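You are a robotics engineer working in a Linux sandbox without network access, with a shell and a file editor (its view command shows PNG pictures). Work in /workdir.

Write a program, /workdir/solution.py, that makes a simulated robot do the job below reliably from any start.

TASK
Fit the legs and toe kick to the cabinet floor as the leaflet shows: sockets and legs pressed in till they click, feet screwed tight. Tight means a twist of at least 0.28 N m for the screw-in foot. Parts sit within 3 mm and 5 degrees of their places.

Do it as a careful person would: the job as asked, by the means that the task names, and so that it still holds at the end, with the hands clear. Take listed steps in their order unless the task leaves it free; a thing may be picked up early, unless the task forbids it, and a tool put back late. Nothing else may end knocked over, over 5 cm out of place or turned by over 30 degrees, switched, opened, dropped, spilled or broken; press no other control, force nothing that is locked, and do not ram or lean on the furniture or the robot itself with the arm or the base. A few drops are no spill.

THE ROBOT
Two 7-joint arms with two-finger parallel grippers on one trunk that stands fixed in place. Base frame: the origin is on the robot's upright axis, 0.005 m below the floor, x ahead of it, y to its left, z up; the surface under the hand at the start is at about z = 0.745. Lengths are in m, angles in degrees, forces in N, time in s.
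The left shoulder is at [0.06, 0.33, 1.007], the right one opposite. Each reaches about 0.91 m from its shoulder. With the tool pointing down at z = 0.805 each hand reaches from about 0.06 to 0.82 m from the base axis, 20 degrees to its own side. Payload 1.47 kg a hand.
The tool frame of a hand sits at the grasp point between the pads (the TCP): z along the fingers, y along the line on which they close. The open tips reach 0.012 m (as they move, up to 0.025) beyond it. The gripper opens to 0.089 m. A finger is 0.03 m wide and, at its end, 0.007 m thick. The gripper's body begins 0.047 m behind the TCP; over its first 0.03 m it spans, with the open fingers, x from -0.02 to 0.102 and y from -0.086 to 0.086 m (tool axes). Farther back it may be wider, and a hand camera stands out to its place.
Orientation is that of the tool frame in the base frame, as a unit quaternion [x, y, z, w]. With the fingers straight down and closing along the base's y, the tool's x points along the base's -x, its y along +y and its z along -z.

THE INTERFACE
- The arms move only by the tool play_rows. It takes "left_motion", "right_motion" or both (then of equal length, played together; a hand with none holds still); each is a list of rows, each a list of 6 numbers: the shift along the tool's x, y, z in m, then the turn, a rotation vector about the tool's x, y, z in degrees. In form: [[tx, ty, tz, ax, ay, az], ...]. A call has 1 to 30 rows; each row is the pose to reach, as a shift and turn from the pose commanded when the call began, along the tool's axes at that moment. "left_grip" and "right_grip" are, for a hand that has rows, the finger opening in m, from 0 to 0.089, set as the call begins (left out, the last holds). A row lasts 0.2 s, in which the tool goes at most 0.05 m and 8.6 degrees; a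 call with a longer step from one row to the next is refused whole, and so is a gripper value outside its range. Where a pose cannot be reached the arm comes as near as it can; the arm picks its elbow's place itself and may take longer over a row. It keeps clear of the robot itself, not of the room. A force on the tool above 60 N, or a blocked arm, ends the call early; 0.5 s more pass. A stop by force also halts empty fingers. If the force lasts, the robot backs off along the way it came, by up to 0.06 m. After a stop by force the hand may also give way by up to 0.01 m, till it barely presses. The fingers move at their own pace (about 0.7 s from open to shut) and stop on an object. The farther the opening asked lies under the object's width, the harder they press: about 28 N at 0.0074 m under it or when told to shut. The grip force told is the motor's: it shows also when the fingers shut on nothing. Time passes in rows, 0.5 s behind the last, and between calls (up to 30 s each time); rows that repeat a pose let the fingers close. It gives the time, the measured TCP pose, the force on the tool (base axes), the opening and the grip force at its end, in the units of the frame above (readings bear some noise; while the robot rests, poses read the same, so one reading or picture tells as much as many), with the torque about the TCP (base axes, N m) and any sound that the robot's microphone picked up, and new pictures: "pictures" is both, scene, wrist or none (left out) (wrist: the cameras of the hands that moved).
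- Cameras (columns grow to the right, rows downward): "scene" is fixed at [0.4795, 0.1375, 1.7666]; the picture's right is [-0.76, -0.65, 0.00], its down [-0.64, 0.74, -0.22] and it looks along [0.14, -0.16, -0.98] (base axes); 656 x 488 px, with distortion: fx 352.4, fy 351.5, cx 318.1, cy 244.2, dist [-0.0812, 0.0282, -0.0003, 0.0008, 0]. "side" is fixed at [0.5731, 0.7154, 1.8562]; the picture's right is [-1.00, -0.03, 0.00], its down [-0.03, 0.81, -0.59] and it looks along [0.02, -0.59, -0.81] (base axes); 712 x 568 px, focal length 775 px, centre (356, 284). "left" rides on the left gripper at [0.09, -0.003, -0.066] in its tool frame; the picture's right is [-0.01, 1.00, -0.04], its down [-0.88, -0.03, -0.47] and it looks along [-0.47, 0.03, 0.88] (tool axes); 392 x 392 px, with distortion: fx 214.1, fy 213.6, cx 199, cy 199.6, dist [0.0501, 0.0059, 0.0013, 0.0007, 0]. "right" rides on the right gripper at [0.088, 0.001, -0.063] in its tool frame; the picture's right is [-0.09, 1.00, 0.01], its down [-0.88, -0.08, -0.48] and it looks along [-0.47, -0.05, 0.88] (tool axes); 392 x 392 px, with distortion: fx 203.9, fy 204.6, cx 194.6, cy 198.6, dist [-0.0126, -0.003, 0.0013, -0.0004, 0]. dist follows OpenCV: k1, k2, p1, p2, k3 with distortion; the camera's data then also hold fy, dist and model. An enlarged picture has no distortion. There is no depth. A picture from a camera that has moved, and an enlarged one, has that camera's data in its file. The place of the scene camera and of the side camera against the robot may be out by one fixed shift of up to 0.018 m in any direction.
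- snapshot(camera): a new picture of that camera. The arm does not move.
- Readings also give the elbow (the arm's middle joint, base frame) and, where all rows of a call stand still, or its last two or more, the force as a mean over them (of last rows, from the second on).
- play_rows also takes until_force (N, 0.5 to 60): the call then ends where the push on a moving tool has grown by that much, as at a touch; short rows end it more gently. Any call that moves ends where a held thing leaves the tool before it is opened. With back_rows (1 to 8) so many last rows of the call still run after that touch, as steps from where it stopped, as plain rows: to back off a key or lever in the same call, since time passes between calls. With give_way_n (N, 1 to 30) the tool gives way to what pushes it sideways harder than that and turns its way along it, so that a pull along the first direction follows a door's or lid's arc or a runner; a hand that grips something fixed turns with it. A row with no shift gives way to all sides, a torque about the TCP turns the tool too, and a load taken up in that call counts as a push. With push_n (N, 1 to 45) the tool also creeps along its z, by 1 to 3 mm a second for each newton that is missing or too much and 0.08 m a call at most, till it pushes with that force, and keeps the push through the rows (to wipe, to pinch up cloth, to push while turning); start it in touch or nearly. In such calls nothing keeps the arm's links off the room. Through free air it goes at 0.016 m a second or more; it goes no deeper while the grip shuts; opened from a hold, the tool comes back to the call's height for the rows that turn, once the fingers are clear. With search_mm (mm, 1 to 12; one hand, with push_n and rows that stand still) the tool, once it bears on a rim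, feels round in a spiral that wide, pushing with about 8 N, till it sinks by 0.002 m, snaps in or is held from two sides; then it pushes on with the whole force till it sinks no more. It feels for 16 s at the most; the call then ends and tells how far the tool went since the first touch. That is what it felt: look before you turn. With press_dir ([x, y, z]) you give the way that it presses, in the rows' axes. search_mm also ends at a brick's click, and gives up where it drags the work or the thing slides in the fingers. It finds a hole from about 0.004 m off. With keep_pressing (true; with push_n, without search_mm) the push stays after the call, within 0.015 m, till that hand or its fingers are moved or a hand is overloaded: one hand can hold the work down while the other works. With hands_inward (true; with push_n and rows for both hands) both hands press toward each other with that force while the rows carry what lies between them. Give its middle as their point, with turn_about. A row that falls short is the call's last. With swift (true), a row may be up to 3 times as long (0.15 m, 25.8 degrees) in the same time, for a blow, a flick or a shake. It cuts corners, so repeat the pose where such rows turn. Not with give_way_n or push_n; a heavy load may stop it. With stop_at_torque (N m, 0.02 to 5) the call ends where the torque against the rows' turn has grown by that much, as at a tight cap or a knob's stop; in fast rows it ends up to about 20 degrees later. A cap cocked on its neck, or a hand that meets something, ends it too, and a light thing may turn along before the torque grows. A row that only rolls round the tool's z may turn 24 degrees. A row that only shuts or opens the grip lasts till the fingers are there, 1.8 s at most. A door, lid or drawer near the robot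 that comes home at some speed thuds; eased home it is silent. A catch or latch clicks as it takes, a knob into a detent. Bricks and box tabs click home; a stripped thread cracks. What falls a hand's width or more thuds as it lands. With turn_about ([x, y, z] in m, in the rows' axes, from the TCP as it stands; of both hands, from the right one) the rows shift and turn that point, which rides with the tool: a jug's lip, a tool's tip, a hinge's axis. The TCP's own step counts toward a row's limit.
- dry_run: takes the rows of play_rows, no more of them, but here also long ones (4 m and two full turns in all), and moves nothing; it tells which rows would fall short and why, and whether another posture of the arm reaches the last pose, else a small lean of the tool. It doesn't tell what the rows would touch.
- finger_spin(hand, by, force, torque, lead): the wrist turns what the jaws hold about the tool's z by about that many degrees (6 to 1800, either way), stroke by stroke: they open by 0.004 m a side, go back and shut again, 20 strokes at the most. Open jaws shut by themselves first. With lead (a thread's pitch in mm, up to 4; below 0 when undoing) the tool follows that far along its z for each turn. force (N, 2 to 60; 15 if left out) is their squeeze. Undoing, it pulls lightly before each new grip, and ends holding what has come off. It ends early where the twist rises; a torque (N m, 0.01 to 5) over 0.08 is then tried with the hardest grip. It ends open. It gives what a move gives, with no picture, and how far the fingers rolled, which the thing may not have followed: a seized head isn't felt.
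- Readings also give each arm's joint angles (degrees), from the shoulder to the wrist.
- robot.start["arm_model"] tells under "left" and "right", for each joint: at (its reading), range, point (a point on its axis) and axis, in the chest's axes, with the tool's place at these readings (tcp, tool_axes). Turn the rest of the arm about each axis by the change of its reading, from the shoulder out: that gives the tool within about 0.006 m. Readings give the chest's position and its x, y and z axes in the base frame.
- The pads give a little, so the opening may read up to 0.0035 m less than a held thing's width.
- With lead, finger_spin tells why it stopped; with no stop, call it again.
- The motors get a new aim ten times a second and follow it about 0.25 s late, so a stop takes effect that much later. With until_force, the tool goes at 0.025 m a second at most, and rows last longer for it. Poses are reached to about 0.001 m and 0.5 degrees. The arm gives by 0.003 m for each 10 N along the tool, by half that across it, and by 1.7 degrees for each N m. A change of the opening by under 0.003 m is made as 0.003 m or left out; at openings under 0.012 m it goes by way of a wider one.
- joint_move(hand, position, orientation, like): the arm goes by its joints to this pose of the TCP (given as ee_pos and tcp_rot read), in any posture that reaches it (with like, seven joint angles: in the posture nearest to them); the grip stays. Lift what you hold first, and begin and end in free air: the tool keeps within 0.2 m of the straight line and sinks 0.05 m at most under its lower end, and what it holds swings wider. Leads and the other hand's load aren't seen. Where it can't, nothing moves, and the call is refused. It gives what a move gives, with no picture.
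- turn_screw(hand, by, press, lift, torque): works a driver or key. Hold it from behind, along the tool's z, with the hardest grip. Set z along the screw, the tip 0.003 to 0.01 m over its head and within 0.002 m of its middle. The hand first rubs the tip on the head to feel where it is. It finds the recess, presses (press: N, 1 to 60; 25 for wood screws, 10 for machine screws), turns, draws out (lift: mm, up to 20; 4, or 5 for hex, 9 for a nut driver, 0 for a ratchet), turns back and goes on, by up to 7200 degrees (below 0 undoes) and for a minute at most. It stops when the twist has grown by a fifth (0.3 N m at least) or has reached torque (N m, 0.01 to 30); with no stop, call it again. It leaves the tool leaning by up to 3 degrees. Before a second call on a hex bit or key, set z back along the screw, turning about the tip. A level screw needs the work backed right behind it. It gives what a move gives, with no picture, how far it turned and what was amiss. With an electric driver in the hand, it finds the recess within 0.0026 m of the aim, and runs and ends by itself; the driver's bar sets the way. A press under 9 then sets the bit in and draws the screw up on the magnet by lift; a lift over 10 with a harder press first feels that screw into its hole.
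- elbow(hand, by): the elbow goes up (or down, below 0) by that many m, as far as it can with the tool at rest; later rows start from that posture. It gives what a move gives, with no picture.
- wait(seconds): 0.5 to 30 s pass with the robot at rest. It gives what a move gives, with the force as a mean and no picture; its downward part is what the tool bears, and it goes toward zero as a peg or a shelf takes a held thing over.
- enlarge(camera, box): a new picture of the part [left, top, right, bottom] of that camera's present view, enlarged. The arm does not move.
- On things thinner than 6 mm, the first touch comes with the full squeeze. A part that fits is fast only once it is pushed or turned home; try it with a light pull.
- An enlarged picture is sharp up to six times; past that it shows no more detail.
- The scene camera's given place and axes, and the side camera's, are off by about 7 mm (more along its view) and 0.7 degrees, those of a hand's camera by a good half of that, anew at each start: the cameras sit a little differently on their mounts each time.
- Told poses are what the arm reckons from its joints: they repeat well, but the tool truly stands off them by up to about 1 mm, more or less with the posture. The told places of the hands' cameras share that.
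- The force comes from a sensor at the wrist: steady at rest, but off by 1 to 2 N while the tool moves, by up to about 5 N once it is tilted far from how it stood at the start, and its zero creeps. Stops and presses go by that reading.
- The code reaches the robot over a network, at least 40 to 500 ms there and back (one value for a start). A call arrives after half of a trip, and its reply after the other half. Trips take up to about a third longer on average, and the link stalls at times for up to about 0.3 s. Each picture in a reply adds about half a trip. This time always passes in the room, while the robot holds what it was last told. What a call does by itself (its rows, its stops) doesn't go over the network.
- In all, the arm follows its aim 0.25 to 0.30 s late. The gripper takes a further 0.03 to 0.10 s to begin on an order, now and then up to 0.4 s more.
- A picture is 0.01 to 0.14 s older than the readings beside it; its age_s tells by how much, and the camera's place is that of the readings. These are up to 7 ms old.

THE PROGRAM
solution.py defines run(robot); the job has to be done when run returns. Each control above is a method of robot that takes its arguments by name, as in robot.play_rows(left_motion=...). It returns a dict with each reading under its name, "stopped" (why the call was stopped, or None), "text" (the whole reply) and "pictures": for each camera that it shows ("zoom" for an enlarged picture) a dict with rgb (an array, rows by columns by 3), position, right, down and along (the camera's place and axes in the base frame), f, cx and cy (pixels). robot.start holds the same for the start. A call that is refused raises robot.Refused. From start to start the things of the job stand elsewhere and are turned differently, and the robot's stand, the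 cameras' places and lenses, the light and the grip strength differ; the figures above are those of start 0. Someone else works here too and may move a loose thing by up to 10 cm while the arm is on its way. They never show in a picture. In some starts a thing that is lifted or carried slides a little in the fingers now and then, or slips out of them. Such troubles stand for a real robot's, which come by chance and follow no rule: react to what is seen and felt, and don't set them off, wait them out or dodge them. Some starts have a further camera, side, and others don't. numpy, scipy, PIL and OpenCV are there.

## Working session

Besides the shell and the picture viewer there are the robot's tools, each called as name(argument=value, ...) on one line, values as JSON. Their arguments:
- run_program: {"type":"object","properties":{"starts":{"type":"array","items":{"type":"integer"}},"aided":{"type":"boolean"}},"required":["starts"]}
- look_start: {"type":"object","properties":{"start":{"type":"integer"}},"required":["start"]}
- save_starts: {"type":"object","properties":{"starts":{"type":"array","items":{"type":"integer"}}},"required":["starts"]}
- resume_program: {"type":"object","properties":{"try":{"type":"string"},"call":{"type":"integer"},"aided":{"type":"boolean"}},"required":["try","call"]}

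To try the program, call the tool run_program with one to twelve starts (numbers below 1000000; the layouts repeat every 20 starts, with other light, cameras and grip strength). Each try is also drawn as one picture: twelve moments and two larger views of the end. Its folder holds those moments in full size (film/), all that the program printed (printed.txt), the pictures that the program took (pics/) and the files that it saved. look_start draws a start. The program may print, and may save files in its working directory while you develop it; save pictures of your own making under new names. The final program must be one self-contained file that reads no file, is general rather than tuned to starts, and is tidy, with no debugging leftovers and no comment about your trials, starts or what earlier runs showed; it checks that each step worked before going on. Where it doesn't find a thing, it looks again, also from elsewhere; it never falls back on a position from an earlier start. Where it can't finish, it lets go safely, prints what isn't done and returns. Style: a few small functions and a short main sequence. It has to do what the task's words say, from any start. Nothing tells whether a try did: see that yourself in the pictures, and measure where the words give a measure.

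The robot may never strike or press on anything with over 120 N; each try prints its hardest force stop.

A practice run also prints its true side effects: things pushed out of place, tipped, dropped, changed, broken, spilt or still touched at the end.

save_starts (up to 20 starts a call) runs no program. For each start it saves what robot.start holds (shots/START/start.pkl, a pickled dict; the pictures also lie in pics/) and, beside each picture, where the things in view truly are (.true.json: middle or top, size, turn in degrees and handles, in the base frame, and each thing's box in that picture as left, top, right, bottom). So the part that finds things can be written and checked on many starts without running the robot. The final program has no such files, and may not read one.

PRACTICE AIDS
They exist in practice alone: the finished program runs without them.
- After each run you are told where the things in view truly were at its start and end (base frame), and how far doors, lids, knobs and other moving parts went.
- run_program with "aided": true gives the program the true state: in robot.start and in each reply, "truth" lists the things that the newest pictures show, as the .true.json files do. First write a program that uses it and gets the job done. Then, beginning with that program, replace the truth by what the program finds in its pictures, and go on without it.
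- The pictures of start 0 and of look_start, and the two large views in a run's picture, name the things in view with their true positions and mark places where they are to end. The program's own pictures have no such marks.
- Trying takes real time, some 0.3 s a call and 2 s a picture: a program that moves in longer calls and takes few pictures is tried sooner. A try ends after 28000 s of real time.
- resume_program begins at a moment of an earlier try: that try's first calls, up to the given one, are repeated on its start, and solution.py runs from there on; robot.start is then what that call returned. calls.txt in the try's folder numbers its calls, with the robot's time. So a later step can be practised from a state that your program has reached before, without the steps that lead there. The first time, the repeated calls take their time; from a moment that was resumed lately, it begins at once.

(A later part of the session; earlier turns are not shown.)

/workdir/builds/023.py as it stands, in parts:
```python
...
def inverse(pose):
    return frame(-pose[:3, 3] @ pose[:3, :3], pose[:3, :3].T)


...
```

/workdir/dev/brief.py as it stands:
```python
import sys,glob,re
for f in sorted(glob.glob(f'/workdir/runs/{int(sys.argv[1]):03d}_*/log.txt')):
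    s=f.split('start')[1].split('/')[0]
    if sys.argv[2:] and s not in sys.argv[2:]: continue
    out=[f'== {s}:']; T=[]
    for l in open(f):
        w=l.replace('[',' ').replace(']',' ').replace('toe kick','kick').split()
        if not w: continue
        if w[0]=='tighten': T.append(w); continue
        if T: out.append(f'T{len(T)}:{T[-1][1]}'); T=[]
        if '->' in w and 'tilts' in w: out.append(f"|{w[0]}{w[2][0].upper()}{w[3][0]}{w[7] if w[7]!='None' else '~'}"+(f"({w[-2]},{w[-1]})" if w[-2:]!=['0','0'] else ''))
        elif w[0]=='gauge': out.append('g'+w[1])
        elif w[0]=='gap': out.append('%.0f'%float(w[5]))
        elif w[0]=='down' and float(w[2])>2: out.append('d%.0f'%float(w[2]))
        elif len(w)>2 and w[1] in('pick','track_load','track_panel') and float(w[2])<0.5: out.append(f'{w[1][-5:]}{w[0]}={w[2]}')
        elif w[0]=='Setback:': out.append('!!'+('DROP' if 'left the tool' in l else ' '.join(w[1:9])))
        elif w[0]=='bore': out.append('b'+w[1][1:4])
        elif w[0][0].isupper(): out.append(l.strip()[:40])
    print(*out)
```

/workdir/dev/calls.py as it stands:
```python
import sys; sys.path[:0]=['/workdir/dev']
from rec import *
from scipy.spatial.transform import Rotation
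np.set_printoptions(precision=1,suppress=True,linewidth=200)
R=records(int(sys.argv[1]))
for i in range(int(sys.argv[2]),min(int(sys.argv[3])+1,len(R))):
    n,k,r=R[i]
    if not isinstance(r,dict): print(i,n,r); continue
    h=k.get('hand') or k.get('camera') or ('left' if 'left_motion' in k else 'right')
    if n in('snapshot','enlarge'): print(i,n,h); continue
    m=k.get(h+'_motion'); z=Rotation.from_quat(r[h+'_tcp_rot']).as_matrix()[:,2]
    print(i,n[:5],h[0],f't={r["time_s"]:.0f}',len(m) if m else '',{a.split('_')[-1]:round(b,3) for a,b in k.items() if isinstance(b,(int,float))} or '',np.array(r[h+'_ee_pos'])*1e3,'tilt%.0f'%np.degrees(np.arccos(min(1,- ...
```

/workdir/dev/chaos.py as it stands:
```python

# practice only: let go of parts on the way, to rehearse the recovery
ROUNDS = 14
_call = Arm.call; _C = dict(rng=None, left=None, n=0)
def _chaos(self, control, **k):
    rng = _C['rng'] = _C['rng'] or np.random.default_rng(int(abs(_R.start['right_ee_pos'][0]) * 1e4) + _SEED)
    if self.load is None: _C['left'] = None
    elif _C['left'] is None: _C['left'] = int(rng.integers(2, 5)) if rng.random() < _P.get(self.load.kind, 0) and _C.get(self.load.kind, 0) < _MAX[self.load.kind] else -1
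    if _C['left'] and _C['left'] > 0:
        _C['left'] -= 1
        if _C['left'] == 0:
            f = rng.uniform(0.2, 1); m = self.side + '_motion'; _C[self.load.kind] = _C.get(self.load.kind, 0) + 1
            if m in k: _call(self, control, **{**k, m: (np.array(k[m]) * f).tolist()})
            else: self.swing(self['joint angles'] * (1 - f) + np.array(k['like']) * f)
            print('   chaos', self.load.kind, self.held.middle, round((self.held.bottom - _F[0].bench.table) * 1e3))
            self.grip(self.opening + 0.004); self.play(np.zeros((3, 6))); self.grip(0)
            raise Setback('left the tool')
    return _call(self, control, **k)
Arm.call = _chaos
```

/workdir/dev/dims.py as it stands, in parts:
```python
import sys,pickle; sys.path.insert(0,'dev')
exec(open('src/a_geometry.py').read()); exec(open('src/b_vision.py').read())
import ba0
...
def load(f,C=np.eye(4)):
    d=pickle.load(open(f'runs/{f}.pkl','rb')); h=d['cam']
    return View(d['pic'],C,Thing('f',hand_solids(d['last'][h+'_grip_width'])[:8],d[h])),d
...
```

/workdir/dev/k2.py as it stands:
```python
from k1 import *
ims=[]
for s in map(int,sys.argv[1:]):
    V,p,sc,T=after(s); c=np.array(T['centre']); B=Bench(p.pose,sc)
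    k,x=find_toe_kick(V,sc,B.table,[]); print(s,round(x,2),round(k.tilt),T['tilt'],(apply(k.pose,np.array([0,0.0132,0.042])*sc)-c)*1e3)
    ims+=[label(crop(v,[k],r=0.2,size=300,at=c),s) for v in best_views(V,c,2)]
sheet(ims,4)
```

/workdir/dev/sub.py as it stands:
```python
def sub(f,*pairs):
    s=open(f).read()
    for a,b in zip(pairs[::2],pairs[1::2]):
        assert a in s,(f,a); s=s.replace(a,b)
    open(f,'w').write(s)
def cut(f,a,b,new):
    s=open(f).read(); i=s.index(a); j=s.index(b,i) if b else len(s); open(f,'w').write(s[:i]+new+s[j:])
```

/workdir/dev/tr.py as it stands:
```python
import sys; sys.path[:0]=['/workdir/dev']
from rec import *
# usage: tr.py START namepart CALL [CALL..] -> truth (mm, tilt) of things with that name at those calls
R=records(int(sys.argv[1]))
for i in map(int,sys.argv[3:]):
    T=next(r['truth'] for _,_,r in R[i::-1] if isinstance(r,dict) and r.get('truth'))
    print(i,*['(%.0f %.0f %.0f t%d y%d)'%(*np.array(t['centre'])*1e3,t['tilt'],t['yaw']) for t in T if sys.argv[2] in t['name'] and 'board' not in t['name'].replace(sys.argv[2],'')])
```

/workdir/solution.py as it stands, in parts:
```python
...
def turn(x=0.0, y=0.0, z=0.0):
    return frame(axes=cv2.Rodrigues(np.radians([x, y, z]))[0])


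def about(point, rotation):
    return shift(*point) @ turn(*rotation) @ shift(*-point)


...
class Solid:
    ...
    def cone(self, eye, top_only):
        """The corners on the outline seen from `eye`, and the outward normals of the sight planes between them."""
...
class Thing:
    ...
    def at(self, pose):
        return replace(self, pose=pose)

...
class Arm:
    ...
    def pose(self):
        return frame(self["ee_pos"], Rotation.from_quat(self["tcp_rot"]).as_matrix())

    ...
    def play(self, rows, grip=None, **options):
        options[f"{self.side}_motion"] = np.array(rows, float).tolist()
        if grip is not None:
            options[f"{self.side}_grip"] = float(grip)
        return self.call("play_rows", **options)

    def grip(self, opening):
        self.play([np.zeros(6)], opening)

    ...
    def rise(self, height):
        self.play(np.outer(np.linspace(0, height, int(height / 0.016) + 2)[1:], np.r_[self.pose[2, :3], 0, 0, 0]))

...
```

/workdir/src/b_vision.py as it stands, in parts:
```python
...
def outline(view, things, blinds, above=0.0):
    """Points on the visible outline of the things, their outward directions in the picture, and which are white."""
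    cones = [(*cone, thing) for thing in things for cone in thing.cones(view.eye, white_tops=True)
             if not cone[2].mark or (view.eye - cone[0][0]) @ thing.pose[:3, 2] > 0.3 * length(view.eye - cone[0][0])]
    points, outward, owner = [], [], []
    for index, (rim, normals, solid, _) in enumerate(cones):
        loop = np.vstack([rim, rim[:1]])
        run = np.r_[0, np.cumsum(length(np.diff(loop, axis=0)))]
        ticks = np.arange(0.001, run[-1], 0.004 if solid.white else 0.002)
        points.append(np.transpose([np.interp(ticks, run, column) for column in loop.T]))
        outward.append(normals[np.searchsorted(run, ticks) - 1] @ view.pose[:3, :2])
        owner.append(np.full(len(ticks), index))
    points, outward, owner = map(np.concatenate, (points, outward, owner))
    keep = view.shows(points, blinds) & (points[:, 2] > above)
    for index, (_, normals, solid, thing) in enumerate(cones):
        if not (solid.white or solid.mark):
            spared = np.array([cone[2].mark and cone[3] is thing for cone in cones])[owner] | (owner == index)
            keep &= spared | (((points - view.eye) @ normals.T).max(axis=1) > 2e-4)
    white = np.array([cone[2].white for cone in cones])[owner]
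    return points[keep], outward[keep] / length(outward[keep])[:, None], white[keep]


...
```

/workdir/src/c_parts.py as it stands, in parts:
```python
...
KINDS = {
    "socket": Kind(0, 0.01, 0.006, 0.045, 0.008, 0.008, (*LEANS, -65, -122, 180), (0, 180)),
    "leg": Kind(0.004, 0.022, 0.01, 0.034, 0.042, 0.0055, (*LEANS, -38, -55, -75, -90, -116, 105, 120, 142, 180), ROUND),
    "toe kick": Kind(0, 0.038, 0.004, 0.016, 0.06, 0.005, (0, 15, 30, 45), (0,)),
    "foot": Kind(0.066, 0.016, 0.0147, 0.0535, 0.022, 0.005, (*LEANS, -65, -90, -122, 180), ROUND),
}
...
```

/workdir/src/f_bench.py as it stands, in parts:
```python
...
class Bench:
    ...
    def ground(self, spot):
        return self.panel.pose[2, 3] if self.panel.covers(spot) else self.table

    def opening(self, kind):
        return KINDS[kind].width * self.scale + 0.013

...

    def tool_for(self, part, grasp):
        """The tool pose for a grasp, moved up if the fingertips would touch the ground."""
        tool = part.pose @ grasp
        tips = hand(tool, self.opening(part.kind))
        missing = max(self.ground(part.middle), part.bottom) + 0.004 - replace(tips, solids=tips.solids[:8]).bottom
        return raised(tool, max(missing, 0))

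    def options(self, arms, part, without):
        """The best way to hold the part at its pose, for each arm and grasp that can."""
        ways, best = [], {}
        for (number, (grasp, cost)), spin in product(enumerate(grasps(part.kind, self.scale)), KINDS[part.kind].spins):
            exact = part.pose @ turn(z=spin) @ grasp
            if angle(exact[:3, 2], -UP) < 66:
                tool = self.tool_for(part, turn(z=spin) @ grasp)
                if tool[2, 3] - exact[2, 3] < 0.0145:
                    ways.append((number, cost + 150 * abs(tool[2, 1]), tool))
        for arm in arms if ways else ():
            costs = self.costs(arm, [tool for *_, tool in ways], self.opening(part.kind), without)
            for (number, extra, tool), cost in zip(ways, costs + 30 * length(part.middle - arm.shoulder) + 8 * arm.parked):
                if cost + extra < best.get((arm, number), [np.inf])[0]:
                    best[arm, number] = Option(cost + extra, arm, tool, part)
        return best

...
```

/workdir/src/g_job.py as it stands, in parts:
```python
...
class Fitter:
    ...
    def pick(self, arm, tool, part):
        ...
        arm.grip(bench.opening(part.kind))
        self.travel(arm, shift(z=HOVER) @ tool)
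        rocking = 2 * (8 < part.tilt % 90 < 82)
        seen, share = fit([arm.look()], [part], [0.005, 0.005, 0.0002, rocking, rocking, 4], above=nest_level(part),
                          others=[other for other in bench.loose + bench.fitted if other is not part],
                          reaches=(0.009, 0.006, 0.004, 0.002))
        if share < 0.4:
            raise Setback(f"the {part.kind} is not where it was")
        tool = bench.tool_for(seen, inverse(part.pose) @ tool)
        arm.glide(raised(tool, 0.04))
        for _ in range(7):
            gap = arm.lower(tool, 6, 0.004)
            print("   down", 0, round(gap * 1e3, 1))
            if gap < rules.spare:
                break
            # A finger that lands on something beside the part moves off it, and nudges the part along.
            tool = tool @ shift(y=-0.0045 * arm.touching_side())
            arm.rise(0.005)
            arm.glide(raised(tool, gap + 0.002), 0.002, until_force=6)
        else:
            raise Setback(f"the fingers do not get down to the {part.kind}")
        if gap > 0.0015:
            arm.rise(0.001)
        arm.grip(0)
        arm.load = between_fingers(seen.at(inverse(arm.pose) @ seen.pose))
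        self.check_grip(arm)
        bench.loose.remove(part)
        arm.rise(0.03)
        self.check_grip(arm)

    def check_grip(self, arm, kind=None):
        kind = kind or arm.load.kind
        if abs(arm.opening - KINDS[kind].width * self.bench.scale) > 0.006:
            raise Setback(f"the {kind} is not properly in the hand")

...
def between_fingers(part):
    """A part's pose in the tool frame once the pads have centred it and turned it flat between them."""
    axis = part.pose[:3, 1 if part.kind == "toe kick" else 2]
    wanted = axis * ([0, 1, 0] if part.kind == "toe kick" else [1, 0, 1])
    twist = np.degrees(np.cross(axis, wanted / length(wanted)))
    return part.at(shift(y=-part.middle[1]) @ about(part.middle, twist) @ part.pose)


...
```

```bash
cd /workdir; python3 - <<'E'
import sys; sys.path[:0]=['dev']
from sub import *
cut('src/b_vision.py','    for index, (_, normals, solid, thing) in enumerate(cones):','    white = np.array','''    for index, (rim, normals, solid, thing) in enumerate(cones):
        if solid.white:
            facing = np.cross(rim[1] - rim[0], rim[-1] - rim[0])
            in_front = (points - rim[0]) @ facing / ((view.eye - rim[0]) @ facing) > -1e-3
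        else:
            in_front = np.array([cone[2].mark and cone[3] is thing for cone in cones])[owner] | (owner == index)
        keep &= solid.mark | in_front | (((points - view.eye) @ normals.T).max(axis=1) > 2e-4)
''')
cut('src/f_bench.py','    def tool_for(','        tips = hand','''    def above_ground(self, tool, part):
        """The tool pose that holds the part, moved up if the fingertips would touch the ground."""
''')
sub('src/f_bench.py','exact = part.pose @ turn(z=spin) @ grasp','exact = propped_up(part).pose @ turn(z=spin) @ grasp','self.tool_for(part, turn(z=spin) @ grasp)','self.above_ground(exact, part)',
 'return KINDS[kind].width * self.scale + 0.013','return max(KINDS[kind].width * self.scale + 0.013, 0.044)')
sub('src/g_job.py','bench.tool_for(seen, inverse(part.pose) @ tool)','bench.above_ground(seen.pose @ inverse(part.pose) @ tool, seen)',
'''        arm.load = between_fingers(seen.at(inverse(arm.pose) @ seen.pose))
        self.check_grip(arm)
        bench.loose.remove(part)
        arm.rise(0.03)
''','''        arm.load = between_fingers(seen.at(inverse(arm.pose) @ propped_up(seen).pose))
        if propped_up(seen) is seen:
            self.check_grip(arm)
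        bench.loose.remove(part)
        arm.rise(0.03 + 0.03 * (propped_up(seen) is not seen))
''')
open('src/c_parts.py','a').write('''

def propped_up(part):
    """A toppled toe kick as it will be when the jaws have shut on its upper edge; any other part as it is."""
    if part.kind != "toe kick" or part.tilt < 40:
        return part
    return part.at(about(part.middle + 0.028 * part.pose[:3, 2], (40 - part.tilt) * part.pose[:3, 0]) @ part.pose)
''')
# a fake drop that does not close the fingers on the falling part
sub('dev/chaos.py',"self.grip(self.opening + 0.004); self.play(np.zeros((3, 6))); self.grip(0)","self.grip(self.opening + 0.004); self.play(np.zeros((5, 6))); self.grip(0)","int(rng.integers(2, 5))","int(rng.integers(1, 3 if self.load.kind == 'toe kick' else 5))","f = rng.uniform(0.2, 1)","f = rng.uniform(0.4, 1)")
E
python3 dev/k2.py 1 2 3 5 6 7 2>&1 | grep -v kick | tail -20
./build.sh; cat dev/chaos.py >> solution.py; echo "_SEED=1; _P={'toe kick':1,'foot':.6}; _MAX={'toe kick':1,'foot':3}; ROUNDS=10" >> solution.py
```

```text
1 0.67 69 68 [-0.1896 -0.9137 -0.7794]
2 0.73 70 70 [-0.1835  0.4135 -1.8114]
3 0.78 0 0 [ 0.4444 -0.1505 -0.3366]
5 0.57 65 57 [ 0.0251 -0.5181 -4.8082]
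6 0.6 69 68 [ 0.0221  1.1079 -1.1744]
7 0.46 62 57 [-1.2421 -0.7791 -2.18  ]
```

run_program(starts=[41,42,43,45,46,47,48,49], aided=true)

```text
start 41: the program ran to its end; ended at 1593 s after 811 calls; force stops 0; side effects: none; picture: runs/025_start41/film.png
truly, at the start (base frame, m): cabinet floor panel middle [0.361, 0.011, 0.755], turned -178.0 degrees; toe kick middle [0.563, 0.045, 0.812], turned -82.0 degrees; leg socket middle [0.422, 0.376, 0.777], turned 94.0 degrees; leg socket middle [0.461, 0.224, 0.777], turned -131.0 degrees; leg socket middle [0.33, 0.369, 0.777], turned 94.0 degrees; leg socket middle [0.251, 0.256, 0.764], turned 30.0 degrees; cabinet leg middle [0.46, -0.203, 0.79], turned -62.0 degrees; cabinet leg middle [0.366, -0.419, 0.764], turned 51.0 degrees; cabinet leg middle [0.519, -0.362, 0.764], turned -12.0 degrees; cabinet leg middle [0.583, -0.184, 0.764], turned 76.0 degrees; screw-in foot middle [0.298, -0.205, 0.772], turned -82.0 degrees; screw-in foot middle [0.299, -0.297, 0.772], turned 118.0 degrees; screw-in foot middle [0.388, -0.204, 0.772], turned -45.0 degrees; screw-in foot middle [0.39, -0.296, 0.772], turned 93.0 degrees; leg parts board middle [0.399, -0.25, 0.757], turned -89.0 degrees; toe kick parts board middle [0.578, 0.047, 0.765], turned -82.0 degrees
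truly, at the end (base frame, m): cabinet floor panel middle [0.359, 0.013, 0.755], turned -178.0 degrees; toe kick middle [0.361, -0.041, 0.808], turned -179.0 degrees; leg socket middle [0.451, -0.026, 0.773], turned -178.0 degrees; leg socket middle [0.447, 0.097, 0.773], turned 2.0 degrees; leg socket middle [0.266, 0.092, 0.773], turned -178.0 degrees; leg socket middle [0.27, -0.031, 0.773], turned 2.0 degrees; cabinet leg middle [0.266, 0.092, 0.809], turned -13.0 degrees; cabinet leg middle [0.27, -0.031, 0.809], turned 32.0 degrees; cabinet leg middle [0.451, -0.026, 0.809], turned 63.0 degrees; cabinet leg middle [0.447, 0.097, 0.809], turned -45.0 degrees; screw-in foot middle [0.451, -0.026, 0.852], turned 22.0 degrees; screw-in foot middle [0.27, -0.031, 0.852], turned 174.0 degrees; screw-in foot middle [0.266, 0.092, 0.852], turned 137.0 degrees; screw-in foot middle [0.447, 0.097, 0.852], turned -171.0 degrees; leg socket parts board middle [0.38, 0.319, 0.757], turned -85.0 degrees; yellow cloth middle [0.568, 0.613, 0.769], its own corners [[0.468, 0.554, 0.747], [0.567, 0.588, 0.747], [0.691, 0.699, 0.747], [0.552, 0.552, 0.747]], 25% lying open
[247] Setback: the leg has twisted in the hand
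[338] REFUSED 338 joint_move it found no way there; nothing moved
[397] drop
[457] drop
[496] drop
[535] drop
[582] Setback: the foot has slid in the fingers and may be askew
[811] All parts are fitted.
[811] calls 811 sim 1592.9 real 1900 cpu 242

start 42: the program ran to its end; ended at 1180 s after 561 calls; force stops 0; side effects: legs kick was dropped, not set down; picture: runs/025_start42/film.png
truly, at the start (base frame, m): cabinet floor panel middle [0.389, -0.017, 0.758], turned -103.0 degrees; toe kick middle [0.584, -0.042, 0.809], turned -92.0 degrees; leg socket middle [0.426, 0.318, 0.777], turned 94.0 degrees; leg socket middle [0.433, 0.22, 0.777], turned 94.0 degrees; leg socket middle [0.342, 0.312, 0.777], turned 94.0 degrees; leg socket middle [0.349, 0.214, 0.777], turned 94.0 degrees; cabinet leg middle [0.478, -0.486, 0.765], turned 153.0 degrees; cabinet leg middle [0.384, -0.477, 0.765], turned 104.0 degrees; cabinet leg middle [0.631, -0.304, 0.765], turned -36.0 degrees; cabinet leg middle [0.589, -0.408, 0.765], turned 87.0 degrees; screw-in foot middle [0.324, -0.279, 0.773], turned 126.0 degrees; screw-in foot middle [0.325, -0.364, 0.773], turned 139.0 degrees; screw-in foot middle [0.405, -0.213, 0.767], turned -118.0 degrees; screw-in foot middle [0.407, -0.363, 0.773], turned 2.0 degrees; leg parts board middle [0.416, -0.321, 0.76], turned -90.0 degrees; leg socket parts board middle [0.388, 0.266, 0.76], turned -86.0 degrees
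truly, at the end (base frame, m): cabinet floor panel middle [0.387, -0.019, 0.758], turned -103.0 degrees; toe kick middle [0.486, -0.022, 0.778], turned -101.0 degrees; leg socket middle [0.295, -0.082, 0.774], turned 77.0 degrees; leg socket middle [0.442, 0.053, 0.774], turned 77.0 degrees; leg socket middle [0.405, -0.107, 0.774], turned 77.0 degrees; leg socket middle [0.333, 0.079, 0.774], turned 77.0 degrees; cabinet leg middle [0.405, -0.107, 0.807], turned 48.0 degrees; cabinet leg middle [0.295, -0.082, 0.807], turned 47.0 degrees; cabinet leg middle [0.333, 0.079, 0.807], turned 32.0 degrees; cabinet leg middle [0.442, 0.053, 0.807], turned -51.0 degrees; screw-in foot middle [0.324, -0.279, 0.773], turned 126.0 degrees; screw-in foot middle [0.325, -0.364, 0.773], turned 139.0 degrees; screw-in foot middle [0.405, -0.213, 0.767], turned -118.0 degrees; screw-in foot middle [0.407, -0.363, 0.773], turned 2.0 degrees; leg parts board middle [0.416, -0.321, 0.76], turned -90.0 degrees; yellow cloth middle [0.591, 0.54, 0.772], its own corners [[0.491, 0.482, 0.75], [0.59, 0.515, 0.75], [0.715, 0.626, 0.75], [0.574, 0.479, 0.75]], 25% lying open
[298] drop
[324] Setback: no toe kick found that can be brought to a free seat
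[353] Setback: no toe kick found that can be brought to a free seat
[382] Setback: no toe kick found that can be brought to a free seat
[411] Setback: no toe kick found that can be brought to a free seat
[440] Setback: no toe kick found that can be brought to a free seat
[469] Setback: no toe kick found that can be brought to a free seat
[498] Setback: no toe kick found that can be brought to a free seat
[527] Setback: no toe kick found that can be brought to a free seat
[556] Setback: no toe kick found that can be brought to a free seat
[561] Not done: toe kick 1, foot 1, foot 2, foot 3, foot 4
[561] calls 561 sim 1179.7 real 1594 cpu 392

start 43: the program ran to its end; ended at 1263 s after 607 calls; force stops 0; side effects: none; picture: runs/025_start43/film.png
truly, at the start (base frame, m): cabinet floor panel middle [0.441, 0.01, 0.739], turned -92.0 degrees; toe kick middle [0.653, -0.017, 0.795], turned 81.0 degrees; leg socket middle [0.508, 0.345, 0.76], turned 104.0 degrees; leg socket middle [0.534, 0.244, 0.76], turned 104.0 degrees; leg socket middle [0.421, 0.323, 0.76], turned 104.0 degrees; leg socket middle [0.371, 0.212, 0.748], turned 90.0 degrees; cabinet leg middle [0.535, -0.252, 0.773], turned 130.0 degrees; cabinet leg middle [0.46, -0.445, 0.747], turned 168.0 degrees; cabinet leg middle [0.691, -0.394, 0.747], turned 84.0 degrees; cabinet leg middle [0.599, -0.34, 0.773], turned 164.0 degrees; screw-in foot middle [0.376, -0.258, 0.755], turned -47.0 degrees; screw-in foot middle [0.38, -0.349, 0.755], turned -61.0 degrees; screw-in foot middle [0.464, -0.255, 0.755], turned -61.0 degrees; screw-in foot middle [0.532, -0.413, 0.749], turned -11.0 degrees; leg parts board middle [0.476, -0.299, 0.741], turned -88.0 degrees; toe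 kick parts board middle [0.658, -0.011, 0.748], turned -99.0 degrees
truly, at the end (base frame, m): cabinet floor panel middle [0.439, 0.01, 0.739], turned -92.0 degrees; toe kick middle [0.583, 0.0, 0.786], turned 82.0 degrees; leg socket middle [0.476, -0.08, 0.757], turned 87.0 degrees; leg socket middle [0.483, 0.097, 0.757], turned 88.0 degrees; leg socket middle [0.356, -0.075, 0.757], turned 88.0 degrees; leg socket middle [0.363, 0.102, 0.757], turned 88.0 degrees; cabinet leg middle [0.363, 0.102, 0.792], turned 174.0 degrees; cabinet leg middle [0.476, -0.08, 0.792], turned 48.0 degrees; cabinet leg middle [0.356, -0.075, 0.792], turned 43.0 degrees; cabinet leg middle [0.483, 0.097, 0.792], turned -152.0 degrees; screw-in foot middle [0.376, -0.258, 0.755], turned -47.0 degrees; screw-in foot middle [0.38, -0.349, 0.755], turned -61.0 degrees; screw-in foot middle [0.464, -0.255, 0.755], turned -61.0 degrees; screw-in foot middle [0.532, -0.413, 0.749], turned -11.0 degrees; leg parts board middle [0.476, -0.299, 0.741], turned -88.0 degrees
[343] drop
[370] Setback: no toe kick found that can be brought to a free seat
[399] Setback: no toe kick found that can be brought to a free seat
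[428] Setback: no toe kick found that can be brought to a free seat
[457] Setback: no toe kick found that can be brought to a free seat
[486] Setback: no toe kick found that can be brought to a free seat
[515] Setback: no toe kick found that can be brought to a free seat
[544] Setback: no toe kick found that can be brought to a free seat
[573] Setback: no toe kick found that can be brought to a free seat
[602] Setback: no toe kick found that can be brought to a free seat
[607] Not done: toe kick 1, foot 1, foot 2, foot 3, foot 4
[607] calls 607 sim 1263.1 real 1679 cpu 381

start 45: the program ran to its end; ended at 1278 s after 581 calls; force stops 0; side effects: legs kick was dropped, not set down; picture: runs/025_start45/film.png
truly, at the start (base frame, m): cabinet floor panel middle [0.49, -0.028, 0.74], turned -86.0 degrees; toe kick middle [0.715, -0.002, 0.796], turned -94.0 degrees; leg socket middle [0.568, 0.336, 0.762], turned 97.0 degrees; leg socket middle [0.581, 0.23, 0.762], turned 97.0 degrees; leg socket middle [0.476, 0.325, 0.762], turned 97.0 degrees; leg socket middle [0.489, 0.219, 0.762], turned 97.0 degrees; cabinet leg middle [0.56, -0.464, 0.748], turned 50.0 degrees; cabinet leg middle [0.64, -0.338, 0.775], turned 153.0 degrees; cabinet leg middle [0.802, -0.247, 0.748], turned -72.0 degrees; cabinet leg middle [0.662, -0.415, 0.771], turned 24.0 degrees; screw-in foot middle [0.474, -0.253, 0.756], turned 77.0 degrees; screw-in foot middle [0.478, -0.345, 0.756], turned 44.0 degrees; screw-in foot middle [0.565, -0.249, 0.756], turned -74.0 degrees; screw-in foot middle [0.569, -0.341, 0.756], turned 105.0 degrees; leg parts board middle [0.577, -0.294, 0.742], turned -87.0 degrees; leg socket parts board middle [0.528, 0.277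, 0.742], turned -83.0 degrees
truly, at the end (base frame, m): cabinet floor panel middle [0.485, -0.026, 0.74], turned -86.0 degrees; toe kick middle [0.59, 0.006, 0.762], turned -83.0 degrees; leg socket middle [0.532, -0.113, 0.758], turned 94.0 degrees; leg socket middle [0.397, 0.058, 0.758], turned 94.0 degrees; leg socket middle [0.409, -0.122, 0.758], turned 94.0 degrees; leg socket middle [0.52, 0.067, 0.758], turned 94.0 degrees; cabinet leg middle [0.409, -0.122, 0.794], turned 43.0 degrees; cabinet leg middle [0.397, 0.058, 0.794], turned -161.0 degrees; cabinet leg middle [0.532, -0.113, 0.794], turned 51.0 degrees; cabinet leg middle [0.52, 0.067, 0.794], turned 79.0 degrees; screw-in foot middle [0.474, -0.253, 0.756], turned 77.0 degrees; screw-in foot middle [0.478, -0.345, 0.756], turned 44.0 degrees; screw-in foot middle [0.565, -0.249, 0.756], turned -74.0 degrees; screw-in foot middle [0.569, -0.341, 0.756], turned 105.0 degrees
[318] drop
[344] Setback: no toe kick found that can be brought to a free seat
[373] Setback: no toe kick found that can be brought to a free seat
[402] Setback: no toe kick found that can be brought to a free seat
[431] Setback: no toe kick found that can be brought to a free seat
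[460] Setback: no toe kick found that can be brought to a free seat
[489] Setback: no toe kick found that can be brought to a free seat
[518] Setback: no toe kick found that can be brought to a free seat
[547] Setback: no toe kick found that can be brought to a free seat
[576] Setback: no toe kick found that can be brought to a free seat
[581] Not done: toe kick 1, foot 1, foot 2, foot 3, foot 4
[581] calls 581 sim 1278.2 real 1764 cpu 481

start 46: the program ran to its end; ended at 1173 s after 590 calls; force stops 0; side effects: none; picture: runs/025_start46/film.png
truly, at the start (base frame, m): cabinet floor panel middle [0.475, -0.044, 0.757], turned -83.0 degrees; toe kick middle [0.663, 0.0, 0.815], turned -84.0 degrees; leg socket middle [0.501, 0.366, 0.779], turned 96.0 degrees; leg socket middle [0.512, 0.257, 0.779], turned 96.0 degrees; leg socket middle [0.406, 0.357, 0.779], turned 96.0 degrees; leg socket middle [0.417, 0.247, 0.779], turned 96.0 degrees; cabinet leg middle [0.516, -0.436, 0.765], turned -166.0 degrees; cabinet leg middle [0.615, -0.425, 0.765], turned 83.0 degrees; cabinet leg middle [0.802, -0.233, 0.765], turned 82.0 degrees; cabinet leg middle [0.794, -0.34, 0.765], turned -113.0 degrees; screw-in foot middle [0.427, -0.255, 0.773], turned 115.0 degrees; screw-in foot middle [0.435, -0.35, 0.773], turned 88.0 degrees; screw-in foot middle [0.519, -0.248, 0.773], turned 133.0 degrees; screw-in foot middle [0.527, -0.342, 0.773], turned 131.0 degrees; leg parts board middle [0.534, -0.294, 0.759], turned -85.0 degrees; toe kick parts board middle [0.679, 0.002, 0.766], turned -84.0 degrees
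truly, at the end (base frame, m): cabinet floor panel middle [0.471, -0.043, 0.757], turned -83.0 degrees; toe kick middle [0.663, 0.0, 0.815], turned -84.0 degrees; leg socket middle [0.524, -0.13, 0.775], turned 97.0 degrees; leg socket middle [0.502, 0.054, 0.775], turned 97.0 degrees; leg socket middle [0.398, -0.145, 0.775], turned 97.0 degrees; leg socket middle [0.376, 0.039, 0.775], turned 97.0 degrees; cabinet leg middle [0.398, -0.145, 0.812], turned 38.0 degrees; cabinet leg middle [0.376, 0.039, 0.812], turned 36.0 degrees; cabinet leg middle [0.502, 0.054, 0.812], turned -53.0 degrees; cabinet leg middle [0.524, -0.13, 0.812], turned 64.0 degrees; screw-in foot middle [0.427, -0.255, 0.773], turned 115.0 degrees; screw-in foot middle [0.435, -0.35, 0.773], turned 88.0 degrees; screw-in foot middle [0.519, -0.248, 0.773], turned 133.0 degrees; screw-in foot middle [0.527, -0.342, 0.773], turned 131.0 degrees; leg socket parts board middle [0.459, 0.307, 0.759], turned -84.0 degrees; yellow cloth middle [0.643, 0.578, 0.77], its own corners [[0.547, 0.512, 0.748], [0.643, 0.553, 0.748], [0.759, 0.673, 0.748], [0.63, 0.516, 0.748]], 25% lying open
[269] Setback: the leg did not click
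[317] REFUSED 317 joint_move it found no way there; nothing moved
[338] Setback: no leg found that can be brought to a free seat
[365] Setback: no leg found that can be brought to a free seat
[396] Setback: no leg found that can be brought to a free seat
[427] Setback: no leg found that can be brought to a free seat
[458] OUT OF REACH 458
[459] OUT OF REACH 459
[459] Setback: a pose is out of reach
[461] OUT OF REACH 461
[491] Setback: no leg found that can be brought to a free seat
[522] Setback: no leg found that can be brought to a free seat
[554] Setback: no leg found that can be brought to a free seat
[585] Setback: no leg found that can be brought to a free seat
[590] Not done: leg 3, toe kick 1, foot 1, foot 2, foot 3, foot 4
[590] calls 590 sim 1173.2 real 1418 cpu 305

start 47: the program ran to its end; ended at 1739 s after 906 calls; force stops 0; side effects: legs foot1 on the floor; picture: runs/025_start47/film.png
truly, at the start (base frame, m): cabinet floor panel middle [0.473, 0.076, 0.751], turned 11.0 degrees; toe kick middle [0.701, 0.105, 0.809], turned -77.0 degrees; leg socket middle [0.518, 0.43, 0.773], turned 93.0 degrees; leg socket middle [0.523, 0.32, 0.773], turned 93.0 degrees; leg socket middle [0.423, 0.425, 0.773], turned 93.0 degrees; leg socket middle [0.428, 0.316, 0.773], turned 93.0 degrees; cabinet leg middle [0.594, -0.147, 0.787], turned -173.0 degrees; cabinet leg middle [0.602, -0.241, 0.787], turned 162.0 degrees; cabinet leg middle [0.767, -0.165, 0.76], turned 70.0 degrees; cabinet leg middle [0.665, -0.235, 0.787], turned 110.0 degrees; screw-in foot middle [0.428, -0.162, 0.768], turned -18.0 degrees; screw-in foot middle [0.437, -0.256, 0.768], turned -26.0 degrees; screw-in foot middle [0.52, -0.153, 0.768],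 turned -130.0 degrees; screw-in foot middle [0.584, -0.334, 0.762], turned 174.0 degrees; leg parts board middle [0.535, -0.199, 0.753], turned -85.0 degrees; leg socket parts board middle [0.473, 0.373, 0.753], turned -87.0 degrees
truly, at the end (base frame, m): cabinet floor panel middle [0.468, 0.079, 0.751], turned 10.0 degrees; toe kick middle [0.458, 0.134, 0.805], turned 10.0 degrees; leg socket middle [0.574, 0.013, 0.769], turned 10.0 degrees; leg socket middle [0.551, 0.137, 0.769], turned -170.0 degrees; leg socket middle [0.369, 0.104, 0.769], turned 10.0 degrees; leg socket middle [0.391, -0.02, 0.769], turned -170.0 degrees; cabinet leg middle [0.551, 0.137, 0.806], turned -151.0 degrees; cabinet leg middle [0.391, -0.02, 0.806], turned -125.0 degrees; cabinet leg middle [0.369, 0.104, 0.806], turned -26.0 degrees; cabinet leg middle [0.574, 0.013, 0.806], turned 145.0 degrees; screw-in foot middle [0.31, -1.142, 0.031], turned -174.0 degrees; screw-in foot middle [0.574, 0.013, 0.85], turned 12.0 degrees; screw-in foot middle [0.391, -0.02, 0.85], turned -146.0 degrees; screw-in foot middle [0.551, 0.137, 0.85], turned -95.0 degrees; leg socket parts board middle [0.493, 0.376, 0.753], turned -82.0 degrees
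[187] Setback: the fingers do not get down to the socket
[357] Setback: the seat is not where it was
[461] drop
[522] drop
[566] drop
[677] drop
[723] Setback: the foot has slid in the fingers and may be askew
[847] Setback: no foot found that can be brought to a free seat
[873] Setback: no foot found that can be brought to a free seat
[901] Setback: no foot found that can be brought to a free seat
[906] Not done: foot 1
[906] calls 906 sim 1738.7 real 2290 cpu 431

start 48: the program ran to its end; ended at 1802 s after 834 calls; force stops 0; side effects: none; picture: runs/025_start48/film.png
truly, at the start (base frame, m): cabinet floor panel middle [0.436, 0.032, 0.754], turned -97.0 degrees; toe kick middle [0.634, 0.004, 0.811], turned -93.0 degrees; leg socket middle [0.564, 0.34, 0.776], turned 66.0 degrees; leg socket middle [0.52, 0.241, 0.776], turned 66.0 degrees; leg socket middle [0.478, 0.378, 0.776], turned 66.0 degrees; leg socket middle [0.434, 0.279, 0.776], turned 66.0 degrees; cabinet leg middle [0.523, -0.236, 0.789], turned 24.0 degrees; cabinet leg middle [0.509, -0.329, 0.789], turned -6.0 degrees; cabinet leg middle [0.687, -0.29, 0.762], turned -172.0 degrees; cabinet leg middle [0.668, -0.41, 0.762], turned 6.0 degrees; screw-in foot middle [0.36, -0.211, 0.771], turned -49.0 degrees; screw-in foot middle [0.346, -0.304, 0.771], turned -34.0 degrees; screw-in foot middle [0.451, -0.225, 0.771], turned 81.0 degrees; screw-in foot middle [0.506, -0.425, 0.764], turned 157.0 degrees; leg parts board middle [0.454, -0.273, 0.756], turned -99.0 degrees; toe kick parts board middle [0.65, 0.003, 0.763], turned -93.0 degrees
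truly, at the end (base frame, m): cabinet floor panel middle [0.432, 0.036, 0.754], turned -98.0 degrees; toe kick middle [0.485, 0.028, 0.809], turned -98.0 degrees; leg socket middle [0.461, -0.061, 0.772], turned -98.0 degrees; leg socket middle [0.485, 0.121, 0.772], turned -98.0 degrees; leg socket middle [0.337, -0.044, 0.772], turned -97.0 degrees; leg socket middle [0.362, 0.138, 0.772], turned -98.0 degrees; cabinet leg middle [0.485, 0.121, 0.808], turned 62.0 degrees; cabinet leg middle [0.337, -0.044, 0.808], turned 36.0 degrees; cabinet leg middle [0.461, -0.061, 0.808], turned -37.0 degrees; cabinet leg middle [0.362, 0.138, 0.808], turned -24.0 degrees; screw-in foot middle [0.362, 0.145, 0.86], turned -179.0 degrees; screw-in foot middle [0.337, -0.044, 0.852], turned 66.0 degrees; screw-in foot middle [0.461, -0.061, 0.852], turned -133.0 degrees; screw-in foot middle [0.514, -0.147, 0.773], turned -60.0 degrees; leg socket parts board middle [0.499, 0.31, 0.756], turned -114.0 degrees; leg parts board middle [0.454, -0.274, 0.756], turned -99.0 degrees
[217] Setback: the leg is not where it was
[353] drop
[470] Setback: the foot is not properly in the hand
[562] drop
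[602] drop
[685] Setback: the foot is not screwed down tight
[733] Setback: the foot has twisted in the hand
[765] Setback: the foot is not where it was
[797] Setback: the foot is not where it was
[829] Setback: the foot is not where it was
[834] Not done: foot 1, foot 3
[834] calls 834 sim 1801.4 real 2007 cpu 290

start 49: the program ran to its end; ended at 1192 s after 592 calls; force stops 0; side effects: none; picture: runs/025_start49/film.png
truly, at the start (base frame, m): cabinet floor panel middle [0.491, -0.044, 0.743], turned -103.0 degrees; toe kick middle [0.685, -0.109, 0.797], turned -96.0 degrees; leg socket middle [0.6, 0.257, 0.764], turned 71.0 degrees; leg socket middle [0.568, 0.16, 0.764], turned 71.0 degrees; leg socket middle [0.516, 0.285, 0.764], turned 71.0 degrees; leg socket middle [0.406, 0.178, 0.752], turned 70.0 degrees; cabinet leg middle [0.551, -0.318, 0.777], turned 90.0 degrees; cabinet leg middle [0.541, -0.407, 0.777], turned -58.0 degrees; cabinet leg middle [0.606, -0.525, 0.751], turned -68.0 degrees; cabinet leg middle [0.707, -0.362, 0.751], turned -38.0 degrees; screw-in foot middle [0.396, -0.3, 0.759], turned 65.0 degrees; screw-in foot middle [0.386, -0.389, 0.759], turned 150.0 degrees; screw-in foot middle [0.471, -0.24, 0.753], turned 4.0 degrees; screw-in foot middle [0.454, -0.487, 0.753], turned 133.0 degrees; leg parts board middle [0.487, -0.356, 0.745], turned -97.0 degrees; toe kick parts board middle [0.7, -0.11, 0.752], turned -96.0 degrees
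truly, at the end (base frame, m): cabinet floor panel middle [0.486, -0.044, 0.743], turned -103.0 degrees; toe kick middle [0.639, -0.074, 0.786], turned -102.0 degrees; leg socket middle [0.506, -0.138, 0.76], turned -102.0 degrees; leg socket middle [0.543, 0.032, 0.76], turned 77.0 degrees; leg socket middle [0.428, 0.058, 0.76], turned -103.0 degrees; leg socket middle [0.39, -0.112, 0.76], turned 77.0 degrees; cabinet leg middle [0.543, 0.032, 0.795], turned 121.0 degrees; cabinet leg middle [0.39, -0.112, 0.795], turned -12.0 degrees; cabinet leg middle [0.506, -0.138, 0.795], turned 23.0 degrees; cabinet leg middle [0.428, 0.058, 0.795], turned -42.0 degrees; screw-in foot middle [0.396, -0.3, 0.759], turned 65.0 degrees; screw-in foot middle [0.386, -0.389, 0.759], turned 150.0 degrees; screw-in foot middle [0.471, -0.24, 0.753], turned 4.0 degrees; screw-in foot middle [0.454, -0.487, 0.753], turned 133.0 degrees; leg parts board middle [0.487, -0.356, 0.745], turned -97.0 degrees
[187] Setback: a pose is out of reach
[315] Setback: no leg found that can be brought to a free seat
[388] drop
[414] Setback: no toe kick found that can be brought to a free seat
[443] Setback: no toe kick found that can be brought to a free seat
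[471] Setback: no toe kick found that can be brought to a free seat
[500] Setback: no toe kick found that can be brought to a free seat
[529] Setback: no toe kick found that can be brought to a free seat
[558] Setback: no toe kick found that can be brought to a free seat
[587] Setback: no toe kick found that can be brought to a free seat
[592] Not done: toe kick 1, foot 1, foot 2, foot 3, foot 4
[592] calls 592 sim 1192.3 real 1606 cpu 389
```

```bash
cd /workdir; python3 dev/brief.py 25 2>&1 | sed 's/ b\.[0-9]*//g; s/!!no \(toe kick\|leg\|foot\) found[a-z ]*/NONE /g' | cut -c1-1300; python3 dev/calls.py 46 250 270 | cut -c1-170
```

```text
== 41: |63Rs2 g-0.3 1 |87Ls0 g-0.1 1 |113Rs3(15,15) g-0.2 1 |145Ls1(50,45) g-0.5 1 |179Rl1(60,30) g-0.5 1 |210Ll0(52,38) d17 d17 d4 g1.4 _load239=0.07 !!the leg has twisted in the hand |285Rl0(47,45) d2 g1.4 1 |318Rl2(60,30) d17 d8 d4 REFUSED 338 joint_move it found no way t g2.9 _load346=0.44 3 |359Rl3 g-1.9 2 |386Rk0 !!DROP |424Lk0(40,0) g12.3 1 |444Lf0 !!DROP |486Lf0 !!DROP |525Lf0 !!DROP |564Lf0 g5.2 !!the foot has slid in the fingers and |611Lf0 g-1.0 _load626=0.48 12 T7:1.08 |658Lf1 g-1.2 12 T7:1.31 |704Lf2 g-1.4 12 T7:1.24 |752Lf3(24,30) g-0.5 12 T7:0.57 All parts are fitted.
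== 42: |65Rs0 g-0.7 1 |90Rs2 g-0.0 1 |112Rs1 g-0.5 1 |136Ls3 g-0.7 1 |163Rl1(47,45) g-0.0 1 |193Rl3(52,38) g-0.4 1 |223Rl0(52,38) g-0.2 1 |254Rl2(45,45) g-0.9 _load272=0.46 2 |287Rk0 !!DROP panel324=0.25 panel324=0.25 !!no kick found that can be brought to panel353=0.15 panel353=0.15 !!no kick found that can be brought to panel382=0.20 panel382=0.23 !!no kick found that can be brought to panel411=0.18 panel411=0.18 !!no kick found that can be brought to panel440=0.19 panel440=0.17 !!no kick found that can be brought to panel469=0.25 !!no kick found that can be brought to panel498=0.13 panel498=0.16 !!no kick found that can be brought to panel527=0.16 panel527=0.15 !!no kick found that can be brought to panel556=0.25 !!no kick found that can be brought to Not done: toe kick 1, foot 1, foot 2, fo
== 43: |66Rs2 g-1.7 8 8 1 |99Ls0 g-1.4 _load114=0.42 10 _load119=0.48 10 _load124=0.46 9 g0.9 1 |143Ls1 g-1.0 1 |165Ls3 g-1.4 8 _load184=0.49 8 1 |198Rl~ |213Rl1(45,45) g0.3 1 |245Rl3(52,38) g-0.1 2 |276Rl0 g0.0 2 |304Rl2 g-0.5 1 |332Rk0 !!DROP panel370=0.14 panel370=0.12 !!no kick found that can be brought to panel399=0.14 panel399=0.14 !!no kick found that can be brought to panel428=0.14 panel428=0.14 !!no kick found that can be brought to panel457=0.14 panel457=0.14 !!no kick found that can be brought to panel486=0.13 panel486=0.13 !!no kick found that can be brought to panel515=0.10 panel515=0.12 !!no kick found that can be brought to panel544=0.14 panel544=0.15 !!no kick found that can be brought to panel573=0.15 panel573=0.15 !!no kick found that can be brought to panel602=0.10 panel602=0.14 !!no kick found that can be brought to Not done: toe kick 1, foot 1, foot 2, fo
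== 45: |66Rs0 g0.9 1 |89Ls2 g0.8 1 |114Ls1 g0.4 1 |136Ls3 g0.9 1 |160Rl~(21,15) |177Rl1(45,45) g0.2 1 |208Rl~(15,15) |220Rl3(45,45) g-0.7 0 |250Rl0 g-1.7 2 |278Rl2 g-1.0 1 |306Rk0(30,30) !!DROP panel344=0.27 !!no kick found that can be brought to panel373=0.27 panel373=0.27 !!no kick found that can be brought to panel402=0.22 panel402=0.26 !!no kick found that can be brought to panel431=0.16 panel431=0.17 !!no kick found that can be brought to panel460=0.16 panel460=0.16 !!no kick found that can be brought to panel489=0.24 panel489=0.24 !!no kick found that can be brought to panel518=0.27 !!no kick found that can be brought to panel547=0.16 panel547=0.16 !!no kick found that can be brought to panel576=0.17 panel576=0.18 !!no kick found that can be brought to Not done: toe kick 1, foot 1, foot 2, fo
== 46: |66Rs2 g0.1 1 |91Ls0 g-0.6 1 |115Ls1 g-0.9 1 |140Ls3 g-0.9 1 |164Rl~(15,0) |180Rl1(52,38) g-0.0 1 |210Rl3(45,45) g-0.2 1 |238Rl2(54,38) g0.1 0 !!the leg did not click |305Rl0(54,38) REFUSED 317 joint_move it found no way t g0.9 1 NONE NONE NONE NONE OUT OF REACH 458 OUT OF REACH 459 !!a pose is out of reach OUT OF REACH 461 NONE NONE NONE NONE Not done: leg 3, toe kick 1, foot 1, foo
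== 47: |68Ls1 g-1.0 9 9 1 |101Ls3 g-0.2 1 |125Ls0 g-0.2 9 1 |153Ls~(58,20) d18 d18 d18 d18 d18 d18 d18 !!the fingers do not get down to the |228Ls2 g-1.4 9 10 2 |261Rl~(15,15) |278Ll0(52,38) g0.4 1 |309Rl3 g-3.5 1 |338Rl2 g-7.6 !!the seat is not where it was |391Rl2 g-1.0 1 |419Rl1 g-0.0 1 |447Lk0(15,15) !!DROP |489Lk0(40,0) g2.7 0 |509Lf2 !!DROP |551Lf2 !!DROP |595Lf2(3,0) g-4.3 _load608=0.31 11 T21:1.13 |654Lf3 !!DROP |705Lf3 g2.7 !!the foot has slid in the fingers and |752Lf3 g-1.0 12 T8:0.61 |799Rf1 g-1.2 12 T7:0.59 NONE NONE NONE Not done: foot 1
== 48: |71Ls0 g-0.6 1 |94Ls2 g-0.5 1 |116Ls1 g-0.3 1 |140Ls3 g-0.2 1 |165Rl~(15,15) |181Ll2(52,38) g0.5 1 |211Rl1(45,45) pick217=0.00 !!the leg is not where it was |257Rl1(45,45) g-0.2 1 |289Rl3 g-0.3 1 |317Rl0 g0.4 1 |343Rk0 !!DROP |380Lk0 g-0.3 2 |401Lf1 g-1.3 11 T10:1.0 |451Lf3 !!the foot is not properly in the hand |500Lf3 g-1.7 _load516=0.49 11 T9:0.9 |549Rf0 !!DROP |588Lf0(9,45) !!DROP |631Lf2(15,45) g0.1 14 T21:0.02 !!the foot is not screwed down tight |714Lf2 pick717=0.44 g-1.0 _load727=0.21 !!the foot has twisted in the hand |762Lf2(16,15) pick765=0.29 !!the foot is not where it was |794Lf2(14,15) pick797=0.21 !!the foot is not where it was |826Lf0(1,0) pick829=0.36 !!the foot is not where it was Not done: foot 1, foot 3
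== 49: |66Rs0 g-1.3 1 |91Ls2 g-0.7 1 |115Ls1 g-0.5 1 |139Rs3(21,0) g1.5 1 |166Rl~(15,15) |179Rl1(52,38) !!a pose is out of reach |228Rl1(45,45) g0.8 1 |261Rl3 g-1.1 1 |289Rl0 g-0.8 1 NONE |345Rl2(52,38) g0.1 1 |376Rk0 !!DROP !!no kick found that can be brought to panel443=0.16 panel443=0.16 !!no kick found that can be brought to !!no kick found that can be brought to !!no kick found that can be brought to !!no kick found that can be brought to !!no kick found that can be brought to panel587=0.10 panel587=0.11 !!no kick found that can be brought to Not done: toe kick 1, foot 1, foot 2, fo
250 snapshot right
251 play_ r t=452 2  [396.6  52.4 903. ] tilt38 F [ 0.5 -0.8 -0.2] w34.9  
252 play_ r t=456 23 {'force': 4} [396.2  51.5 868.3] tilt38 F [ 0.6 -1.   0.6] w34.9  hand): the force on the tool changed by as mu
253 play_ r t=458 3  [389.5  57.6 883.6] tilt38 F [ 0.6 -1.1 -0.3] w34.9  
254 snapshot right
255 play_ r t=459 2  [389.2  55.4 874.5] tilt38 F [ 0.6 -0.8 -0.1] w34.9  
256 play_ r t=460 2  [388.9  57.  870.6] tilt38 F [ 0.6 -1.  -0.3] w34.9  
257 play_ r t=464 14 {'force': 11} [388.3  56.5 845.6] tilt38 F [ 0.7 -0.8 -0.3] w34.9  
258 play_ r t=464 1 {'grip': 0.049} [388.3  56.5 845.7] tilt38 F [ 0.6 -1.  -0.1] w49.0  
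259 play_ r t=466 3  [388.6  56.7 890.6] tilt38 F [ 0.5 -0.8  0. ] w49.0  
260 play_ r t=467 1 {'grip': 0.0} [388.4  56.4 890.1] tilt38 F [ 0.4 -0.9  0. ] w0.0  
261 play_ r t=468 2  [388.   56.1 908. ] tilt38 F [ 0.4 -0.9 -0.1] w0.0  
262 joint r t=470   [390.   60.8 911.5] tilt20 F [ 0.2 -0.9 -0.1] w0.0  
263 joint r t=471   [376.7  40.1 918.3] tilt0 F [ 0.  -1.1 -0.2] w0.0  
264 snapshot right
265 play_ r t=473 3  [374.8  39.7 883.9] tilt0 F [ 0.  -0.9 -0.3] w0.0  
266 play_ r t=474 3 {'force': 4} [376.7  38.9 878.6] tilt0 F [ 0.  -1.1 -0.1] w0.0  
267 play_ r t=478 23 {'force': 44} [375.9  38.2 877.5] tilt1 F [-0.2 -1.6  1.7] w0.0  hand): the force on the tool changed by as mu
268 play_ r t=483 26 {'force': 53} [375.1  38.  877.4] tilt2 F [-0.6 -1.3  1.7] w0.0  hand): the force on the tool changed by as mu
269 play_ r t=484 3  [375.1  37.5 917.2] tilt2 F [-0.1 -0.8 -0.3] w0.0  
270 play_ r t=485 1 {'grip': 0.013} [375.1  37.6 917.2] tilt2 F [-0.1 -0.8 -0.3] w13.0  
```

```bash
cd /workdir; python3 dev/tr.py 46 "cabinet leg" 237 264 304 337; grep "bore\|survey" runs/025_start46/log.txt | sed 's/ [fs][0-9]*([-0-9,]*)//g' | cut -c1-200 | head -14; cat dev/bores.py
```

```text
237 (398 -145 812 t0 y37) (615 -425 765 t90 y83) (802 -233 765 t90 y82) (524 -130 812 t0 y64)
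264 (398 -145 812 t0 y38) (376 38 812 t180 y36) (802 -233 765 t90 y82) (524 -130 812 t0 y64)
304 (398 -145 812 t0 y38) (376 39 812 t180 y36) (802 -233 765 t90 y82) (524 -130 812 t0 y64)
337 (398 -145 812 t0 y38) (376 39 812 t180 y36) (502 54 812 t0 y-53) (524 -130 812 t0 y64)
   bore 0.233
   bore 0.238
   bore 0.019
   bore 0.108
[66] survey s=1.0546 [ 0.475  -0.0429  0.757 ] l90(516,-436,-1) l90(615,-425,-0) l90(794,-340,-0) l90(802,-234,-1) t0(691,3,23)
   bore 0.268
   bore 0.021
[305] survey s=1.0546 [ 0.4706 -0.0427  0.757 ] l179(376,39,20) l90(802,-234,-1) t0(691,4,22)
   bore 0.011
[365] survey s=1.0546 [ 0.4706 -0.0428  0.757 ] l180(376,38,22) t0(691,4,22)
   bore 0.015
[396] survey s=1.0546 [ 0.4705 -0.043   0.757 ] l180(376,39,21) t0(691,4,22)
   bore 0.011
[427] survey s=1.0546 [ 0.4706 -0.0428  0.757 ] l180(376,39,21) t0(691,3,23)
import sys; sys.path[:0]=['/workdir/dev']
from rec import *
import re
ims=[]
for s in map(int,sys.argv[1:]):
    d=sorted(glob.glob(f'/workdir/runs/*_start{s}'))[-1]; vals=[l.split()[1] for l in open(d+'/log.txt') if l.startswith('   bore')]
    Z=[(i,r['pictures']['zoom']['rgb']) for i,(n,k,r) in enumerate(records(s)) if n=='enlarge'][:8]
    for (i,z),v in zip(Z,vals):
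        z=cv2.resize(np.uint8(255*(z[...,::-1]/255)**0.6),(200,200),interpolation=cv2.INTER_AREA); ims.append(label(z,f'{s}/{i} {v}'))
sheet(ims,8)
```

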